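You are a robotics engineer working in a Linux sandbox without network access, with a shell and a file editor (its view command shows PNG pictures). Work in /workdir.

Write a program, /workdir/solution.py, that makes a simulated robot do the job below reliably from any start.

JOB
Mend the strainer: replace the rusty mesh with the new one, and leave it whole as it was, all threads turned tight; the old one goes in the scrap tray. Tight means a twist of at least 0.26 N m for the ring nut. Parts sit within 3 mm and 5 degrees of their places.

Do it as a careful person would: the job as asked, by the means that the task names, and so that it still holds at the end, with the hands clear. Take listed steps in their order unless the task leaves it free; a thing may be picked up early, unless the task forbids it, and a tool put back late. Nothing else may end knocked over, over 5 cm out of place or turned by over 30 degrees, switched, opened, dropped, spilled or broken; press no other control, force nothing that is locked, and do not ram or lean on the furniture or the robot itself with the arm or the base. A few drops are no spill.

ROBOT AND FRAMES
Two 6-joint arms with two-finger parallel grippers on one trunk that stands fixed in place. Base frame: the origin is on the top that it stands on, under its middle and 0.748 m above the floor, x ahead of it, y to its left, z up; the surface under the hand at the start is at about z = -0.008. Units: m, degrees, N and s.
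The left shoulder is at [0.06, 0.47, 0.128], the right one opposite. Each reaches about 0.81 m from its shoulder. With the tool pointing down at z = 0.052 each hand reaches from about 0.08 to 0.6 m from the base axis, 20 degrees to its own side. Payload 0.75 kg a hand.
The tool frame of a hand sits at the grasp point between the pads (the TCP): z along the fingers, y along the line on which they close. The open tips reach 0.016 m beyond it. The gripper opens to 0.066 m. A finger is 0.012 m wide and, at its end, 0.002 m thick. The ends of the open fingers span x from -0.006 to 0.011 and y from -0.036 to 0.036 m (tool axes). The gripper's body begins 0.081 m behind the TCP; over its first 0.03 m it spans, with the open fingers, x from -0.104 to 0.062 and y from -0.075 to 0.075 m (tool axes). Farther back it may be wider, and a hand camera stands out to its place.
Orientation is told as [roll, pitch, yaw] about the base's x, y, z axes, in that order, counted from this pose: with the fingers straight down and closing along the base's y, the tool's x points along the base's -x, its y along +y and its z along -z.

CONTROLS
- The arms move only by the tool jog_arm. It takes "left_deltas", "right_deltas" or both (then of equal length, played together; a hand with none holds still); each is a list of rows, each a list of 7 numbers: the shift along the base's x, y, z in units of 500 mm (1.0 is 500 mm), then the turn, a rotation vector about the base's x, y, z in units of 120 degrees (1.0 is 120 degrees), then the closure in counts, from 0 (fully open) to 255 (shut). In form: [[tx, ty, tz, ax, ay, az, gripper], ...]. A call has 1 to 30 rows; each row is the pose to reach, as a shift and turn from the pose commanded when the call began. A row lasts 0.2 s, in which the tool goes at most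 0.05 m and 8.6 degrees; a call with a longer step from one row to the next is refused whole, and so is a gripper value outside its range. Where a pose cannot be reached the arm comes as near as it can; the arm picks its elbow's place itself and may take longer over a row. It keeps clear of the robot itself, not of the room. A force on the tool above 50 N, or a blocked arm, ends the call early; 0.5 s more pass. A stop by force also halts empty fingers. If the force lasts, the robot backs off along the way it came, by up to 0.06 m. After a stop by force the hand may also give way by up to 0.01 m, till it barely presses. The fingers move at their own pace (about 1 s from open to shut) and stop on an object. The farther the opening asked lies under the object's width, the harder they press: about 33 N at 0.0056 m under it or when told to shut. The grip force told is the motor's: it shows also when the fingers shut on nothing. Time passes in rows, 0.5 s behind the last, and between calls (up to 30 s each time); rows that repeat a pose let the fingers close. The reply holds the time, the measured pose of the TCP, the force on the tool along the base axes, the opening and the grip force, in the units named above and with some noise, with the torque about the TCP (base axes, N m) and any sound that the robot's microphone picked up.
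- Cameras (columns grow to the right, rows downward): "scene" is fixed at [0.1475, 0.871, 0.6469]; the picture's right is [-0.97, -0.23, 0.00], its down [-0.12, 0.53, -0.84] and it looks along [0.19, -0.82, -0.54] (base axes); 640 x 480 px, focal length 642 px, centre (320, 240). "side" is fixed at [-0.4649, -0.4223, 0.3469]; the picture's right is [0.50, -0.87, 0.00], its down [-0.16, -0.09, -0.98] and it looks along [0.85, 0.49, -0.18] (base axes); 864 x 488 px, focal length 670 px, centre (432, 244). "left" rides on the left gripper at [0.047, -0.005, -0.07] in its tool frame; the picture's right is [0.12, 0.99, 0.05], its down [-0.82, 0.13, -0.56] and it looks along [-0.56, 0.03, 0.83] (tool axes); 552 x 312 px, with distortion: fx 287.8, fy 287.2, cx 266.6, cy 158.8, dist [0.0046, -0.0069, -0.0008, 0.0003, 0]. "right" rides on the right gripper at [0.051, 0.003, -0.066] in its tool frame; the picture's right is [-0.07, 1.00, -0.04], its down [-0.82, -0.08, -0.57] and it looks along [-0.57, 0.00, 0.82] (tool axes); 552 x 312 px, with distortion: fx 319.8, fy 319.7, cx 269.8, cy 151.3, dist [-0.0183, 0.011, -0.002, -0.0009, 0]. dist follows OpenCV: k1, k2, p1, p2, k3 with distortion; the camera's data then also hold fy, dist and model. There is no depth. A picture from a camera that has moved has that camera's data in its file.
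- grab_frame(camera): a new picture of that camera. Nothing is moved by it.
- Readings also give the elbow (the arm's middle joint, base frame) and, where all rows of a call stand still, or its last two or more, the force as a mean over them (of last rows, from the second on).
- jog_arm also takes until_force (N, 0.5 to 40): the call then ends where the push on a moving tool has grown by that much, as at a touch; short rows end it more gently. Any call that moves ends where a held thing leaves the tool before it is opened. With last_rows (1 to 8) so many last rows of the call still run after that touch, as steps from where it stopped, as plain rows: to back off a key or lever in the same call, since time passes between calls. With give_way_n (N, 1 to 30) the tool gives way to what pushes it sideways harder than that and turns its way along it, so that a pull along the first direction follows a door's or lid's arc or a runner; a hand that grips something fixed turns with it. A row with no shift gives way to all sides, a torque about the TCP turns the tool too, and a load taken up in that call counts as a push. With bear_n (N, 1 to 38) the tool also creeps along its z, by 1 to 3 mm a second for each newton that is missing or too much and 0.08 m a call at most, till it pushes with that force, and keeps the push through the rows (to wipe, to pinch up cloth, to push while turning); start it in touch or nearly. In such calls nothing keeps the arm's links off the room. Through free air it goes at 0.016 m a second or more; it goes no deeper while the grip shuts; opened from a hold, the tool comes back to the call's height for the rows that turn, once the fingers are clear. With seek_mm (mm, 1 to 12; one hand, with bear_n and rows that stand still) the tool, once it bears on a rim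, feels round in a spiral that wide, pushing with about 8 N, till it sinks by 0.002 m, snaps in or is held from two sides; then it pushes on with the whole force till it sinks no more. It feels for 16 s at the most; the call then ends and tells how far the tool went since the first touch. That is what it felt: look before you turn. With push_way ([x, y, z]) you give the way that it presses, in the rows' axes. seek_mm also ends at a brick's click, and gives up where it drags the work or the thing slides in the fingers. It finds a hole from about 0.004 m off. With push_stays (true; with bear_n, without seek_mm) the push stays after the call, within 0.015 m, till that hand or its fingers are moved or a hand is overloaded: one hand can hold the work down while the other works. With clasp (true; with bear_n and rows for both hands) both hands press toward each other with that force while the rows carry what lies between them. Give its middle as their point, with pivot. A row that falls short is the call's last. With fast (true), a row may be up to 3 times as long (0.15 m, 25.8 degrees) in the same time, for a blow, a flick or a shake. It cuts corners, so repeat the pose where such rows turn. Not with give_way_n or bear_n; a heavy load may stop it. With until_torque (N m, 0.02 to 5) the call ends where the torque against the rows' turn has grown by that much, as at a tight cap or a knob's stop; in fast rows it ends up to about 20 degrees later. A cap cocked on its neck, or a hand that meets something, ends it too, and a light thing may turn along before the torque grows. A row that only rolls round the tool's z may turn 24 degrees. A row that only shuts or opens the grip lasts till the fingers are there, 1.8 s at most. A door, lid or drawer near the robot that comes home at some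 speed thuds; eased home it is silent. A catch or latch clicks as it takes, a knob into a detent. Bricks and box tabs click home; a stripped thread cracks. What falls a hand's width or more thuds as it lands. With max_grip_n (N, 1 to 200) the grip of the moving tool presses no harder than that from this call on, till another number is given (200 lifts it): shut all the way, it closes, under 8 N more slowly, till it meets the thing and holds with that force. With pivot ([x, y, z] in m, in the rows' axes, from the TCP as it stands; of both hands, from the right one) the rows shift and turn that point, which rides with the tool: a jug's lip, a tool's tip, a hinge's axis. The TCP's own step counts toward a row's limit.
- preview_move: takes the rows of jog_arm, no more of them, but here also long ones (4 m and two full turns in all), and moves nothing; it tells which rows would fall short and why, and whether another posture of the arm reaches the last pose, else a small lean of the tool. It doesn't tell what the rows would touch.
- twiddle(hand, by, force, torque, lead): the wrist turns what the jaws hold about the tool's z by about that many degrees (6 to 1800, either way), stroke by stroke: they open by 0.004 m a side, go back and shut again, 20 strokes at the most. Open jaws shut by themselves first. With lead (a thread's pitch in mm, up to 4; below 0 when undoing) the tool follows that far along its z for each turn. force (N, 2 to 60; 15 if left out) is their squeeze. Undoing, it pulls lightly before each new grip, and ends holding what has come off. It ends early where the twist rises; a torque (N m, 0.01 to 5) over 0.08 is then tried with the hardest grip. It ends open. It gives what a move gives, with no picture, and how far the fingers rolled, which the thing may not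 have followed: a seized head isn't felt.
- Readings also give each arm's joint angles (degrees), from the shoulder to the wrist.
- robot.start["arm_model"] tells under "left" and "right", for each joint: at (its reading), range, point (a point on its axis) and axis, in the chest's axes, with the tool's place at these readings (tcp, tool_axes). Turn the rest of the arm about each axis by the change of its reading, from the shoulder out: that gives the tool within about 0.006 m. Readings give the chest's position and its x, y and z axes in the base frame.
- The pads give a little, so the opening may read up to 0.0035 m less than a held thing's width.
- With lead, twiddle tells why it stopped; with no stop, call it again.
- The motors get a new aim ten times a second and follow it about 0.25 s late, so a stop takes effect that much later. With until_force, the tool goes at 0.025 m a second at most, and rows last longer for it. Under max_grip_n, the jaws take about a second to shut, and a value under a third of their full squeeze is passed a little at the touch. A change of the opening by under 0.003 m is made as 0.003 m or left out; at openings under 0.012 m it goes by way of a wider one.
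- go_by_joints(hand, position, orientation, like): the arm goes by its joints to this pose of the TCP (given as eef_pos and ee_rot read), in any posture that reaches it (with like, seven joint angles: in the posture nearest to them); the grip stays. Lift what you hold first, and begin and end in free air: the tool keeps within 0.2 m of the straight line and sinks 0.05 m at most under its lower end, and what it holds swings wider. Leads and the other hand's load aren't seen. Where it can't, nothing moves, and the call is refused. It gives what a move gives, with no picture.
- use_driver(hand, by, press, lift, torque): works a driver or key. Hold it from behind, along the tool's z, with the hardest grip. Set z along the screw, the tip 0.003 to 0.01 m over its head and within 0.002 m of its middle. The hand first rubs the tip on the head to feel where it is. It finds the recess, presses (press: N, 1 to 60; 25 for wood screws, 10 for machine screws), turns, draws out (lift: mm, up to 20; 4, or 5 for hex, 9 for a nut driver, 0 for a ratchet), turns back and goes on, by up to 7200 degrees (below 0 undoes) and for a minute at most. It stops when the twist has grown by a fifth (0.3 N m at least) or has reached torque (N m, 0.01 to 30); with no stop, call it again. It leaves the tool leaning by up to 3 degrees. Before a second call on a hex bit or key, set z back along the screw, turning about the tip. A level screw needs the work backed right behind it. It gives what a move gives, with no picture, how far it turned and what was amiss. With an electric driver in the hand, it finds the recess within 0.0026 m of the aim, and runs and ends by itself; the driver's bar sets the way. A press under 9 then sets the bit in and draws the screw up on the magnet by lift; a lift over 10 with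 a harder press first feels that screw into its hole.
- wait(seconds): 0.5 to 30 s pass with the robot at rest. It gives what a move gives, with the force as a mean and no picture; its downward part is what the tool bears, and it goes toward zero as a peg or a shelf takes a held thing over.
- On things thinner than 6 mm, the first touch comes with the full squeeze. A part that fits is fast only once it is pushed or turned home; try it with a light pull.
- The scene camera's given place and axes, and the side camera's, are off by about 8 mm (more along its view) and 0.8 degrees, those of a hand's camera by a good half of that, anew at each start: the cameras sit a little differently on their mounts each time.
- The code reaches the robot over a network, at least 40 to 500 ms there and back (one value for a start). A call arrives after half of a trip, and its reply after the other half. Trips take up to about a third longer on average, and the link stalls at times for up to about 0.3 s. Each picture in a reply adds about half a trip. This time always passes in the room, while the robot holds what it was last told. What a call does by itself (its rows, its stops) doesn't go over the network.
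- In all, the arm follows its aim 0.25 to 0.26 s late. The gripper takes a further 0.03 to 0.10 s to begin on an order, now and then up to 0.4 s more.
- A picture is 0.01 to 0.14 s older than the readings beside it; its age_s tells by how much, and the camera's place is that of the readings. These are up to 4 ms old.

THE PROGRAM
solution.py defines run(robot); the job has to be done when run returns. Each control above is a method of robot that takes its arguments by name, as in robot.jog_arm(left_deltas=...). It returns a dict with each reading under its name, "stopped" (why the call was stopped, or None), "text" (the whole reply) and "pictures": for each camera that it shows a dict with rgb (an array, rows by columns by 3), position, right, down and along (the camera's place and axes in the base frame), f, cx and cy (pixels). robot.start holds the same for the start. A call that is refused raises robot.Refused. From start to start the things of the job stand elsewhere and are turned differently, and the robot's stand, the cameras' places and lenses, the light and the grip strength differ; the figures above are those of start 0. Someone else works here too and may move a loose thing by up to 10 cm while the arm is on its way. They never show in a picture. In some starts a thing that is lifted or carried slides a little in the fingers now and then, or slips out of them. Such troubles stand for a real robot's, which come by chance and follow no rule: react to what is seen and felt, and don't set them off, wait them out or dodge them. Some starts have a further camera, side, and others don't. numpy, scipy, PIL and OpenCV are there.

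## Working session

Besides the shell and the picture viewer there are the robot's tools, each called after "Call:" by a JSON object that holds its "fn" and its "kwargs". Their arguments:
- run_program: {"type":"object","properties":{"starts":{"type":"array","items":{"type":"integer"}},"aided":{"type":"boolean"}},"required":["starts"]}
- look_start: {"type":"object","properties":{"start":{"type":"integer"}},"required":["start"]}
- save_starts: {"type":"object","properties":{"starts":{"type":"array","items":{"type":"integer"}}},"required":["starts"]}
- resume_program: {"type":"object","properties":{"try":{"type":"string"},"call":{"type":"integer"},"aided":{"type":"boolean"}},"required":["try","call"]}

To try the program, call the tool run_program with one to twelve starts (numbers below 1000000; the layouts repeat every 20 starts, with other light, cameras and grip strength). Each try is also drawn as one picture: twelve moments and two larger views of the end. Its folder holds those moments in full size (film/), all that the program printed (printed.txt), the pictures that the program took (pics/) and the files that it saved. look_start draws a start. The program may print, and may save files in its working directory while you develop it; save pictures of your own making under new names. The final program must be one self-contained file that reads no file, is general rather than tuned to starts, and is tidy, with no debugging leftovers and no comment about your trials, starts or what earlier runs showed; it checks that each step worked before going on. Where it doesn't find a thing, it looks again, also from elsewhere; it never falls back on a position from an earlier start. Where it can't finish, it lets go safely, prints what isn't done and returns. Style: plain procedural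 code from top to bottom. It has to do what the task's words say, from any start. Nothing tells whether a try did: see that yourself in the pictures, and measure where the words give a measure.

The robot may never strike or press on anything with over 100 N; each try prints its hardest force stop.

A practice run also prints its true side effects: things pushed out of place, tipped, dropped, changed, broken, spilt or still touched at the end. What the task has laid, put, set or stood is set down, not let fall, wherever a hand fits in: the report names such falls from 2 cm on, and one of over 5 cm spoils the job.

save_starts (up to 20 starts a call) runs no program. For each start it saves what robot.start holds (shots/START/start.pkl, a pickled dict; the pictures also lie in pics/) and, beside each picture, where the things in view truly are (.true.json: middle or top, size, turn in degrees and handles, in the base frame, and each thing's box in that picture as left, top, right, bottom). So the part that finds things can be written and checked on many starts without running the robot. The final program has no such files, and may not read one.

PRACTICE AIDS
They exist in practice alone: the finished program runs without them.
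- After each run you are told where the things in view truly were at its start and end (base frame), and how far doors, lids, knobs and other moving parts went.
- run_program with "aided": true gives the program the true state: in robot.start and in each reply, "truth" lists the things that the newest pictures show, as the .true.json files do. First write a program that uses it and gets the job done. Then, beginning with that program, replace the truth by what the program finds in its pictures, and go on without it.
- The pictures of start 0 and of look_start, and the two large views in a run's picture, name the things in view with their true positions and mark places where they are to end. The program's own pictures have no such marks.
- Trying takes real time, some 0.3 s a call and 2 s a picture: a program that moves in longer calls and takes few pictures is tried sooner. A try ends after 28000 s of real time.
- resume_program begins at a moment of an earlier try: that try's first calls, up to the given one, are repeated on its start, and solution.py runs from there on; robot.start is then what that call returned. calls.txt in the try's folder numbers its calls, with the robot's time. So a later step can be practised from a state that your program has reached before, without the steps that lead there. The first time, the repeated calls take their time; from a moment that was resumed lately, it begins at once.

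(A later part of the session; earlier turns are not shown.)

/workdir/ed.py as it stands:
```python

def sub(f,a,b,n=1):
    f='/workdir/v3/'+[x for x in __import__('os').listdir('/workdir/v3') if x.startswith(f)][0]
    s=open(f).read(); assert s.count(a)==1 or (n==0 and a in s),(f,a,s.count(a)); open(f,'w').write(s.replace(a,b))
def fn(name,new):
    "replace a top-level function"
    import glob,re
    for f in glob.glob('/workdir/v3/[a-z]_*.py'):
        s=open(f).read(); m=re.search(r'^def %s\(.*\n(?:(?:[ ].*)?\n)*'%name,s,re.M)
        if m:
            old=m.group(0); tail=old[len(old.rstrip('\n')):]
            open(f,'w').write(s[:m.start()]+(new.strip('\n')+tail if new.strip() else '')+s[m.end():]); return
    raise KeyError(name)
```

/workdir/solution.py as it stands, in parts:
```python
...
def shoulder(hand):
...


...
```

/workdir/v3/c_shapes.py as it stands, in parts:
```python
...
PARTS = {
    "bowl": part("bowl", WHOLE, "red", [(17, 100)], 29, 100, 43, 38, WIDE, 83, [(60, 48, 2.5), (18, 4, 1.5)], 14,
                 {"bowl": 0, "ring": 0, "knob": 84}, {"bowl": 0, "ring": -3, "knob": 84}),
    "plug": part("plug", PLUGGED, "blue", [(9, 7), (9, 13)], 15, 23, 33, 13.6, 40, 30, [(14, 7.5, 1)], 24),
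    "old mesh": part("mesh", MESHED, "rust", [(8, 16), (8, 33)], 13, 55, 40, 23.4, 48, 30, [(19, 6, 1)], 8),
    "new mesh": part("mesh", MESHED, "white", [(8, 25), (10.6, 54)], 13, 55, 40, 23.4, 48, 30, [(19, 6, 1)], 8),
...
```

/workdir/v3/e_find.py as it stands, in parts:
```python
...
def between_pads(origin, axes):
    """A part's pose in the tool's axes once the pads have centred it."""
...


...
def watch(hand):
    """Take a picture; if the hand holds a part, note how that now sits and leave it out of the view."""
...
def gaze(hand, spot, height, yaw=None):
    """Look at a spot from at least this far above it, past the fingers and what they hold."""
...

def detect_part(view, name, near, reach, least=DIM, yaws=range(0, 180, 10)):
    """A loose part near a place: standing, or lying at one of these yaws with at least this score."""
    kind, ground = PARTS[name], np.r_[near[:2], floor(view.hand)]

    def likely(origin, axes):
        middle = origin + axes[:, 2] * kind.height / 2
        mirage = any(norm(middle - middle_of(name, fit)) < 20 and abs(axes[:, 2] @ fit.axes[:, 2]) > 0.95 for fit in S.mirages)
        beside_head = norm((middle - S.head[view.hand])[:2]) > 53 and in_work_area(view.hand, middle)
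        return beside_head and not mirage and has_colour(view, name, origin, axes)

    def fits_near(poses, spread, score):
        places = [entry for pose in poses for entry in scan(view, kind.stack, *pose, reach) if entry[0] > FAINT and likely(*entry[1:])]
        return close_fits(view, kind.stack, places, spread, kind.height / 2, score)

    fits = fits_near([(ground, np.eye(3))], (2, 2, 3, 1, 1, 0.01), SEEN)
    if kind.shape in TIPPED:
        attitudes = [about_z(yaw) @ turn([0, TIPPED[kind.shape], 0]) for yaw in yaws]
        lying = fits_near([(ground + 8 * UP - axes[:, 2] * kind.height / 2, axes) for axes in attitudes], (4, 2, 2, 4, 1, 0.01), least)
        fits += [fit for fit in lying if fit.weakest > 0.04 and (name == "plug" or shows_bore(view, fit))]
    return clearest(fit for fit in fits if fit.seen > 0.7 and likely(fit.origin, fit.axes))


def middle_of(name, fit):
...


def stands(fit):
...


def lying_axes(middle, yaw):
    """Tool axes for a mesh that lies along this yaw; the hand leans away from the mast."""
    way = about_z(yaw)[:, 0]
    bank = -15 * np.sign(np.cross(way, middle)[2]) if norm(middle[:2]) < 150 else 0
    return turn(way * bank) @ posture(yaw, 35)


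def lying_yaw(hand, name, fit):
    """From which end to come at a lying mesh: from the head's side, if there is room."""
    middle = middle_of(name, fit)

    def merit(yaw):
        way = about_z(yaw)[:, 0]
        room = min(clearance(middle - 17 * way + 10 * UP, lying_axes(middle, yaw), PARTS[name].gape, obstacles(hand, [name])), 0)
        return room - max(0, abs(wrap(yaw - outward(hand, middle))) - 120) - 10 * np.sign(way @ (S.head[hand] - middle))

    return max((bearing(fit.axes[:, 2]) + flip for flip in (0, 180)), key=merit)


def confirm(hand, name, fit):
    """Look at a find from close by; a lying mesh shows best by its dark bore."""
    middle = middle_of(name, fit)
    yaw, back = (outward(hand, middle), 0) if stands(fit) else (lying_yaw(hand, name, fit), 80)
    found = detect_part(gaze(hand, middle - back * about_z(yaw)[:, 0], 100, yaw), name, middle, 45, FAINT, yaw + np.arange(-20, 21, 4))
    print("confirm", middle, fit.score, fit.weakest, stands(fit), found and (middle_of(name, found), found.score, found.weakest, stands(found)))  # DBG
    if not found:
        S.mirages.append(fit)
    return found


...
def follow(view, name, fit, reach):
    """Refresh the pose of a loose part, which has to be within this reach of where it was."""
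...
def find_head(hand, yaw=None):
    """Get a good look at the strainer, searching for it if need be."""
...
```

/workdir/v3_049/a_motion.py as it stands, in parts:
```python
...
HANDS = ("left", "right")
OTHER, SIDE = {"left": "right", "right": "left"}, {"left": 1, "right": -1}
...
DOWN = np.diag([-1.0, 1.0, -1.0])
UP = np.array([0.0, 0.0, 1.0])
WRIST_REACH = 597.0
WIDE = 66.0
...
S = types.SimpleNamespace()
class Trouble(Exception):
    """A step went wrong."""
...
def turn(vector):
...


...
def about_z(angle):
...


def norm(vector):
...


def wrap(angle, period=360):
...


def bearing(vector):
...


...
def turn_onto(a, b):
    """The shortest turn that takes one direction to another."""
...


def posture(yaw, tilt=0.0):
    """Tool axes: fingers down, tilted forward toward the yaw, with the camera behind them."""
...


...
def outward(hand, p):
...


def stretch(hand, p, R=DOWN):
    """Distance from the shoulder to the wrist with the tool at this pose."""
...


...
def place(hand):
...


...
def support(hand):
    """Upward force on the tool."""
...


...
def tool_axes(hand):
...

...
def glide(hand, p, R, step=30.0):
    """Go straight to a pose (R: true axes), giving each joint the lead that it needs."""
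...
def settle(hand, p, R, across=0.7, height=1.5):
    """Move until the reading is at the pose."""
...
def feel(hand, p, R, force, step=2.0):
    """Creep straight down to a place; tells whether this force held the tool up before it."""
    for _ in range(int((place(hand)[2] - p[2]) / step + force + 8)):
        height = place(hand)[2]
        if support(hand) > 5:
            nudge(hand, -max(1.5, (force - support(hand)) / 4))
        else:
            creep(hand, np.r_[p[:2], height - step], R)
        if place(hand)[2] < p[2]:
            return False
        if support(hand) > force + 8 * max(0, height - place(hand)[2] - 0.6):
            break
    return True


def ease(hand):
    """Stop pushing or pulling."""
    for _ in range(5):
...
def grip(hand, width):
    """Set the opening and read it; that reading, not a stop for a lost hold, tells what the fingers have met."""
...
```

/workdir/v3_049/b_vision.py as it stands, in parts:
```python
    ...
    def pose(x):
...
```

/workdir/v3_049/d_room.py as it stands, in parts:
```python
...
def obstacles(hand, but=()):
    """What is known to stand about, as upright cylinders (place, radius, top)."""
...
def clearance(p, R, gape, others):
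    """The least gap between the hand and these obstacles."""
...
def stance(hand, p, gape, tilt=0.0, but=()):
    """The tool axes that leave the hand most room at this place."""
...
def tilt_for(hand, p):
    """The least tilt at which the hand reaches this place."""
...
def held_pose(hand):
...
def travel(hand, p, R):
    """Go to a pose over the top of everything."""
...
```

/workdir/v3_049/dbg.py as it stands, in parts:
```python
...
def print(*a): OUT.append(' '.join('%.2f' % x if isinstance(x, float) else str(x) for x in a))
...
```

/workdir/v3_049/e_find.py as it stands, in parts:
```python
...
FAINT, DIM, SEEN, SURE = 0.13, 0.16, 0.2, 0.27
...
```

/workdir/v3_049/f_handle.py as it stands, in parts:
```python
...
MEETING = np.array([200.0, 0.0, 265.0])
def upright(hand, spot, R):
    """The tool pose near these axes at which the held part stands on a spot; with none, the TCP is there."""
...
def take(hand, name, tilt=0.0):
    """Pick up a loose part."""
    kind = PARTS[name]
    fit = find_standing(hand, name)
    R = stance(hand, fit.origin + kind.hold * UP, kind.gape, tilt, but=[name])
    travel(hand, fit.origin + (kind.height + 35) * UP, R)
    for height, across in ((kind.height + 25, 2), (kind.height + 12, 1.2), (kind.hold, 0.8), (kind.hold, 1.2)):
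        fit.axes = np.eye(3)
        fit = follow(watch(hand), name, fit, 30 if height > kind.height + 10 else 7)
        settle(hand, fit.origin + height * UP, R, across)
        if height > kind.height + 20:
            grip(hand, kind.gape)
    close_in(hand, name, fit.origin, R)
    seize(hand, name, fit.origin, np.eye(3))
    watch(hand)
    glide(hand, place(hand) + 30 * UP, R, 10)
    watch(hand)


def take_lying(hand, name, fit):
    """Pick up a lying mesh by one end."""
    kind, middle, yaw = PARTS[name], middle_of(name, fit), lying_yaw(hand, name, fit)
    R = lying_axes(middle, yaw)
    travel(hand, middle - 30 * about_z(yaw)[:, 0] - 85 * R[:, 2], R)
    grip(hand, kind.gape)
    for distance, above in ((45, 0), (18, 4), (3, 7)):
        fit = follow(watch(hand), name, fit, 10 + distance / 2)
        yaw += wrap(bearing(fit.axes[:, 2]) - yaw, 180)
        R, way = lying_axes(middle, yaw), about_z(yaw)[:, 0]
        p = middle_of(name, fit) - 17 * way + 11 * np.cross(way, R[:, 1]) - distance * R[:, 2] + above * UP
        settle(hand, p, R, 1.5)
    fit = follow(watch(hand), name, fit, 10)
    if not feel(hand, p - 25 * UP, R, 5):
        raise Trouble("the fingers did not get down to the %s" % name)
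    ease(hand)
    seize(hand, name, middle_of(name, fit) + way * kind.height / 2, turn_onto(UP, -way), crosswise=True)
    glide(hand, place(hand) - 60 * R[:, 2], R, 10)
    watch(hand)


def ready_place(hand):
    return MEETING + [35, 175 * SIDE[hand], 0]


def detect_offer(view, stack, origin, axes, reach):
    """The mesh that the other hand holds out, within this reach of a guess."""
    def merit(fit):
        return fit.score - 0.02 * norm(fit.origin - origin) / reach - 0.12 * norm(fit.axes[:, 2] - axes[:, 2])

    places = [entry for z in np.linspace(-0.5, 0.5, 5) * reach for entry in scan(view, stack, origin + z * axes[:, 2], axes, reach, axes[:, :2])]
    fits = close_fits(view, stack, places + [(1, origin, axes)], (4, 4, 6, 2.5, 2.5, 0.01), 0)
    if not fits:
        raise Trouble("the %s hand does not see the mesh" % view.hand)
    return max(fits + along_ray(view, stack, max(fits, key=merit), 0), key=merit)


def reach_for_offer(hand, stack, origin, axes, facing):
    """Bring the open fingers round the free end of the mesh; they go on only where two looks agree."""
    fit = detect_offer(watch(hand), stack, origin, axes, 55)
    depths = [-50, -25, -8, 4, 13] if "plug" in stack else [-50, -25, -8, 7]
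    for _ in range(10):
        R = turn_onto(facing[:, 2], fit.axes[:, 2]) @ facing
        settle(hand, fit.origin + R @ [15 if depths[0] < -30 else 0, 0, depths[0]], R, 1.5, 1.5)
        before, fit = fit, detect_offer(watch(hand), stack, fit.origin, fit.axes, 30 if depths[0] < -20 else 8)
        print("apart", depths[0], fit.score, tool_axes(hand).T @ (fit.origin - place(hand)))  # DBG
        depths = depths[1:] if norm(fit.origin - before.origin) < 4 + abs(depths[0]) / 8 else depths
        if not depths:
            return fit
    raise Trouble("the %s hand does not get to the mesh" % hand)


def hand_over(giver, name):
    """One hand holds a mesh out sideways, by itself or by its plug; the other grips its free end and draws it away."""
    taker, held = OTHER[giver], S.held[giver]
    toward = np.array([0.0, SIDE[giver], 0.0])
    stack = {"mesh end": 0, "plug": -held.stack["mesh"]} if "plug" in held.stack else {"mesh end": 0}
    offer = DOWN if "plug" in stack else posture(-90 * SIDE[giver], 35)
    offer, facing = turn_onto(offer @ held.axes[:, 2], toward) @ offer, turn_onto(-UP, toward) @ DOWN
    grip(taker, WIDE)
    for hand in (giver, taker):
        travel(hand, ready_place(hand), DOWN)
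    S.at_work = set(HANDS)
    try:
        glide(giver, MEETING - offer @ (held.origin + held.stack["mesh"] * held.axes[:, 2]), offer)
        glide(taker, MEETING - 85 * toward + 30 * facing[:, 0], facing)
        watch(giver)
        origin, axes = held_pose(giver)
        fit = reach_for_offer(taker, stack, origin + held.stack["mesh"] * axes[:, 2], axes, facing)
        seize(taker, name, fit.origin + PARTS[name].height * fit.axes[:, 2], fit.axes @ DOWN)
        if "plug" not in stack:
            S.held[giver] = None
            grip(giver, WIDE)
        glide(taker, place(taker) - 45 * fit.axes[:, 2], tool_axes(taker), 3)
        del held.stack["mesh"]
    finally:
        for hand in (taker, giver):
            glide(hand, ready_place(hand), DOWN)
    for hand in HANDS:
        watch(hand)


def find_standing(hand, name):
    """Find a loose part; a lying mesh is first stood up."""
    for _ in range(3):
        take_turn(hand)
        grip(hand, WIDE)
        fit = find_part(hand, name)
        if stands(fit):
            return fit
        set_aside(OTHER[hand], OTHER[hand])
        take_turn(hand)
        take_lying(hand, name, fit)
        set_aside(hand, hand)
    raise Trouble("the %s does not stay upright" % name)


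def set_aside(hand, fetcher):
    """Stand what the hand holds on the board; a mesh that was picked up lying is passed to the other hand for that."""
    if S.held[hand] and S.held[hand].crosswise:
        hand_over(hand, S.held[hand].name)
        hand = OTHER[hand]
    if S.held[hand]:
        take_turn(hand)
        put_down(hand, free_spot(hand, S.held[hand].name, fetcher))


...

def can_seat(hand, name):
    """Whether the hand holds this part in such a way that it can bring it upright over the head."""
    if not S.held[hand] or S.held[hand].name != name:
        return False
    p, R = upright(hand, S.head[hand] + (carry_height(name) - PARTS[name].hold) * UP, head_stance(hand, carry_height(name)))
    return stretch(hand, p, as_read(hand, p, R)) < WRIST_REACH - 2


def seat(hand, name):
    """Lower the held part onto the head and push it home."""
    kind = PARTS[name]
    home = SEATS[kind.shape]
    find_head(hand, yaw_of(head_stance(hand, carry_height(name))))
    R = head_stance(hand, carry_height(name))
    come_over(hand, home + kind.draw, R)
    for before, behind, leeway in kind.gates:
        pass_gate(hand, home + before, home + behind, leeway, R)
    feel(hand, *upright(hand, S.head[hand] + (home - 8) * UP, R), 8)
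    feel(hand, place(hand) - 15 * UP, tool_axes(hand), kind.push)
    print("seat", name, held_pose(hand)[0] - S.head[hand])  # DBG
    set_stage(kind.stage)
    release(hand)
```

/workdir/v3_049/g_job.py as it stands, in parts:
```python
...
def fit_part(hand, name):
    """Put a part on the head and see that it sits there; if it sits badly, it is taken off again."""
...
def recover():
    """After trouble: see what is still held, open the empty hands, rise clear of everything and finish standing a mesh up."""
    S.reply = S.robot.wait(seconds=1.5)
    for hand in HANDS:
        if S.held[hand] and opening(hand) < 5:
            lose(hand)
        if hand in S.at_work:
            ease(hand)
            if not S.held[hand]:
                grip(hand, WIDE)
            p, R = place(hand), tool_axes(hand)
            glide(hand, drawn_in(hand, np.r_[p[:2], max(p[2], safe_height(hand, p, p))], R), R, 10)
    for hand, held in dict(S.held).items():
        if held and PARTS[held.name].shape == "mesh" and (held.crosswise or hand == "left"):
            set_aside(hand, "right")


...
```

```bash
cd /workdir && python3 - <<'E'
from ed import *
fn('lying_axes','''
def lying_axes(middle, yaw, tilt):
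    """Tool axes for a part that lies along this yaw; the hand leans away from the mast."""
    way = about_z(yaw)[:, 0]
    bank = -15 * np.sign(np.cross(way, middle)[2]) if norm(middle[:2]) < 150 else 0
    return turn(way * bank) @ posture(yaw, tilt)
''')
fn('lying_yaw','''
def lying_stance(hand, name, fit):
    """The best yaw and tilt at which to come at a lying part, and how much room and reach the hand lacks there."""
    middle, others, options = middle_of(name, fit), obstacles(hand, [name]), []
    ways_in = [(0, 35), (0, 25), (180, -25)] if name == "plug" else [(flip, tilt) for flip in (0, 180) for tilt in (35, 20, 5)]
    for flip, tilt in ways_in:
        yaw = bearing(-fit.axes[:, 2]) + flip
        R, way = lying_axes(middle, yaw, tilt), about_z(yaw)[:, 0]
        lack = max(0, abs(wrap(yaw - outward(hand, middle))) + 1.3 * abs(tilt) - 165)
        for distance in (0, 45, 85):
            p = middle - 17 * way + 10 * UP - distance * R[:, 2]
            reach = stretch(hand, p, R)
            lack = max(lack, distance / 3 - clearance(p, R, PARTS[name].gape, others), 175 - reach, reach + 35 - WRIST_REACH)
        options.append((tilt / 3 - lack - 4 * np.sign(way @ (S.head[hand] - middle)), yaw, tilt, lack))
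    return max(options)[1:]
''')
sub('e_','''    yaw, back = (outward(hand, middle), 0) if stands(fit) else (lying_yaw(hand, name, fit), 80)
    found = detect_part(gaze(hand, middle - back * about_z(yaw)[:, 0], 100, yaw), name, middle, 45, FAINT, yaw + np.arange(-20, 21, 4))
''','''    if stands(fit) or name == "plug":
        found = detect_part(gaze(hand, middle, PARTS[name].height + 45), name, middle, 45, FAINT)
    else:
        yaw = lying_stance(hand, name, fit)[0]
        view = gaze(hand, middle - 80 * about_z(yaw)[:, 0], 100, yaw)
        found = detect_part(view, name, middle, 45, FAINT, yaw + np.arange(-20, 21, 4))
''')
sub('e_','least=DIM, yaws=range(0, 180, 10)):','least=DIM, yaws=np.linspace(0, 360, 19, endpoint=False)):')
fn('take_lying','''
def take_lying(hand, name, fit):
    """Pick up a lying part by one end: a plug with the finger tips at its disc, a mesh with them on the ground."""
    kind, middle = PARTS[name], middle_of(name, fit)
    yaw, tilt, lack = lying_stance(hand, name, fit)
    print("lying", name, middle, yaw, tilt, lack)  # DBG
    if lack > 20:
        raise Trouble("the hand does not get at the lying %s" % name)
    R = lying_axes(middle, yaw, tilt)
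    travel(hand, middle - 30 * about_z(yaw)[:, 0] - 85 * R[:, 2], R)
    grip(hand, kind.gape)
    for distance, above in ((45, 0), (18, 4), (3, 7)):
        fit = follow(watch(hand), name, fit, 10 + distance / 2)
        yaw += wrap(bearing(fit.axes[:, 2]) - yaw, 180)
        R, way = lying_axes(middle, yaw, tilt), about_z(yaw)[:, 0]
        offset = 2 * fit.axes[:, 2] - 13 * R[:, 2] if name == "plug" else (tilt / 7 - 22) * way + 11 * np.cross(way, R[:, 1]) + above * UP
        p = middle_of(name, fit) + offset - distance * R[:, 2]
        settle(hand, p, R, 1.5)
    fit = follow(watch(hand), name, fit, 10)
    if name == "plug":
        seize(hand, name, fit.origin, fit.axes)
    elif feel(hand, p - 25 * UP, R, 5):
        ease(hand)
        seize(hand, name, middle_of(name, fit) + way * kind.height / 2, turn_onto(UP, -way), awry=True)
    else:
        raise Trouble("the fingers did not get down to the %s" % name)
    glide(hand, place(hand) - 60 * R[:, 2], R, 10)
    watch(hand)
''')
fn('seize','''
def seize(hand, name, origin, axes, awry=False):
    """Shut the fingers on a part that has this pose. A plug held by its spigot, the wider end, is held awry."""
    kind = PARTS[name]
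    p, R = place(hand), tool_axes(hand)
    excess = grip(hand, 0) - kind.width
    if abs(excess) > 4:
        grip(hand, kind.gape)
        raise Trouble("the fingers missed the %s" % name)
    origin, axes = between_pads(R.T @ (origin - p), R.T @ axes)
    awry = awry or name == "plug" and excess > 1
    S.held[hand] = types.SimpleNamespace(name=name, stack=dict(kind.carried), origin=origin, axes=axes, awry=awry)
    S.loose.pop(name, None)
''')
sub('f_','''    R = stance(hand, fit.origin + kind.hold * UP, kind.gape, tilt, but=[name])
    travel(hand, fit.origin + (kind.height + 35) * UP, R)
''','''    above = fit.origin + (kind.height + 35) * UP
    R = stance(hand, fit.origin + kind.hold * UP, kind.gape, max(tilt, tilt_for(hand, above)), but=[name])
    travel(hand, above, R)
''')
sub('f_','''    glide(hand, place(hand) + 30 * UP, R, 10)
    watch(hand)
''','''    glide(hand, place(hand) + 30 * UP, R, 10)
    watch(hand)
    if S.held[hand].awry:
        raise Trouble("the %s stood upside down" % name)
''')
sub('f_','"""The mesh that the other hand holds out','"""The part that the other hand holds out')
sub('f_','does not see the mesh" % view.hand','does not see what is held out" % view.hand')
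sub('f_','''def reach_for_offer(hand, stack, origin, axes, facing):
    """Bring the open fingers round the free end of the mesh; they go on only where two looks agree."""
    fit = detect_offer(watch(hand), stack, origin, axes, 55)
    depths = [-50, -25, -8, 4, 13] if "plug" in stack else [-50, -25, -8, 7]
''','''def reach_for_offer(hand, stack, origin, axes, facing, depths):
    """Bring the TCP to these depths along a part that is held out; it goes on only where two looks agree."""
    fit = detect_offer(watch(hand), stack, origin, axes, 55)
''')
sub('f_','does not get to the mesh" % hand','does not get to what is held out" % hand')
fn('hand_over','''
def hand_over(giver, name):
    """One hand holds a part out sideways, foot first; the other grips that end and draws it out of the fingers or off its plug."""
    taker, held, shape = OTHER[giver], S.held[giver], PARTS[name].shape
    toward, foot = np.array([0.0, SIDE[giver], 0.0]), held.stack[shape]
    if held.name == name:
        stack, depths = {shape + " end": 0}, [-50, -30, -18, -7] if name == "plug" else [-50, -25, -8, 7]
    else:
        stack, depths = {shape: 0, "plug": -foot}, [-50, -25, -8, 4, 13]
    offer = posture(-90 * SIDE[giver], 35) if shape == "mesh" and held.awry else DOWN
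    offer, facing = turn_onto(offer @ held.axes[:, 2], toward) @ offer, turn_onto(-UP, toward) @ DOWN
    grip(taker, WIDE)
    for hand in (giver, taker):
        travel(hand, ready_place(hand), DOWN)
    S.at_work = set(HANDS)
    try:
        glide(giver, MEETING - offer @ (held.origin + foot * held.axes[:, 2]), offer)
        glide(taker, MEETING - 85 * toward + 30 * facing[:, 0], facing)
        watch(giver)
        origin, axes = held_pose(giver)
        fit = reach_for_offer(taker, stack, origin + foot * axes[:, 2], axes, facing, depths)
        seize(taker, name, fit.origin + PARTS[name].height * fit.axes[:, 2], fit.axes @ DOWN)
        if held.name == name:
            S.held[giver] = None
            grip(giver, WIDE)
        glide(taker, place(taker) - 45 * fit.axes[:, 2], tool_axes(taker), 3)
        del held.stack[shape]
    finally:
        for hand in (taker, giver):
            glide(hand, ready_place(hand), DOWN)
    for hand in HANDS:
        watch(hand)
''')
sub('f_','a lying mesh is first stood up','one that lies is first stood up')
sub('f_','''a mesh that was picked up lying is passed to the other hand for that."""
    if S.held[hand] and S.held[hand].crosswise:''','''what it holds awry is passed to the other hand for that."""
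    if S.held[hand] and S.held[hand].awry:''')
sub('g_','''        if held and PARTS[held.name].shape == "mesh" and (held.crosswise or hand == "left"):
            set_aside(hand, "right")''','''        if held and (held.awry or hand != fitter(held.name)):
            set_aside(hand, fitter(held.name))''')
sub('g_','finish standing a mesh up','finish standing a part up')
sub('f_','''    feel(hand, *upright(hand, S.head[hand] + (home - 8) * UP, R), 8)
''','''    if not feel(hand, *upright(hand, S.head[hand] + (home - 8) * UP, R), 8):
        raise Trouble("the %s missed its seat" % name)
''')
sub('g_','''        seat(hand, name)
    if name == "bowl":''','''        seat(hand, name)
    else:
        find_head(hand)
    if name == "bowl":''')
sub('a_','''            break
    return True


def ease''','''            return True
    return support(hand) > 5


def ease''')
E
grep -n "set_aside\|free_spot\|fit_part\|fit_bowl\|fetcher" v3/[a-z]_*.py
```

```text
v3/e_find.py:335:def free_spot(hand, name, fetcher):
v3/e_find.py:349:    away, *reaches = [np.linalg.norm((cells - spot)[..., :2], axis=2) for spot in (head, shoulder(hand), shoulder(fetcher))]
v3/f_handle.py:171:        set_aside(OTHER[hand], OTHER[hand])
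v3/f_handle.py:174:        set_aside(hand, hand)
v3/f_handle.py:178:def set_aside(hand, fetcher):
v3/f_handle.py:185:        put_down(hand, free_spot(hand, S.held[hand].name, fetcher))
v3/g_job.py:239:        spot = free_spot(hand, "bowl", hand)
v3/g_job.py:242:    set_aside(hand, hand)
v3/g_job.py:284:def fit_part(hand, name):
v3/g_job.py:290:            set_aside(hand, hand)
v3/g_job.py:328:def fit_bowl():
v3/g_job.py:329:    fit_part(S.worker, "bowl")
v3/g_job.py:334:        set_aside(hand, hand)
v3/g_job.py:352:            set_aside(hand, fitter(held.name))
v3/g_job.py:378:        ("fit the new mesh", fit_part, "right", "new mesh"),
v3/g_job.py:379:        ("fit the plug", fit_part, "left", "plug"),
v3/g_job.py:381:        ("fit the bowl", fit_bowl),
```

```bash
cd /workdir && python3 - <<'E'
from ed import *
sub('e_','''def free_spot(hand, name, fetcher):
    """A bare place on the board, well away from the head, where this hand can put a part for that one to fetch."""''','''def fitter(name):
    """The hand that takes this part off the head and puts it on."""
    return S.worker if name == "bowl" else "left" if name == "plug" else "right"


def free_spot(hand, name):
    """A bare place on the board, well away from the head, where this hand can put a part for its fitter to fetch."""''')
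sub('e_','shoulder(fetcher))]','shoulder(fitter(name)))]')
sub('f_','set_aside(OTHER[hand], OTHER[hand])','set_aside(OTHER[hand])')
sub('f_','set_aside(hand, hand)','set_aside(hand)')
sub('f_','def set_aside(hand, fetcher)','def set_aside(hand)')
sub('f_','S.held[hand].name, fetcher))','S.held[hand].name))')
sub('g_','free_spot(hand, "bowl", hand)','free_spot(hand, "bowl")')
sub('g_','set_aside(hand, hand)','set_aside(hand)',0)
sub('g_','set_aside(hand, fitter(held.name))','set_aside(hand)')
sub('g_','''def fit_part(hand, name):
    """Put a part on the head and see that it sits there; if it sits badly, it is taken off again."""
    kind = PARTS[name]''','''def fit_part(name):
    """Put a part on the head and see that it sits there; if it sits badly, it is taken off again."""
    kind, hand = PARTS[name], fitter(name)''')
fn('fit_bowl','')
sub('g_','fit_part, "right", "new mesh")','fit_part, "new mesh")')
sub('g_','fit_part, "left", "plug")','fit_part, "plug")')
sub('g_','("fit the bowl", fit_bowl)','("fit the bowl", fit_part, "bowl")')
E
python3 mk3.py final && wc solution.py && python3 mk3.py && sed -n '/^def press_plug/,/^def recover/p' v3/g_job.py | tail -12
```

```text
 1858 10956 81160 solution.py
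            return
    if rise > 4 or slant > 5:
        raise Trouble("the plug does not go home")


def clear_hands():
    for hand in HANDS:
        set_aside(hand)
    take_turn(None)


def recover():
```

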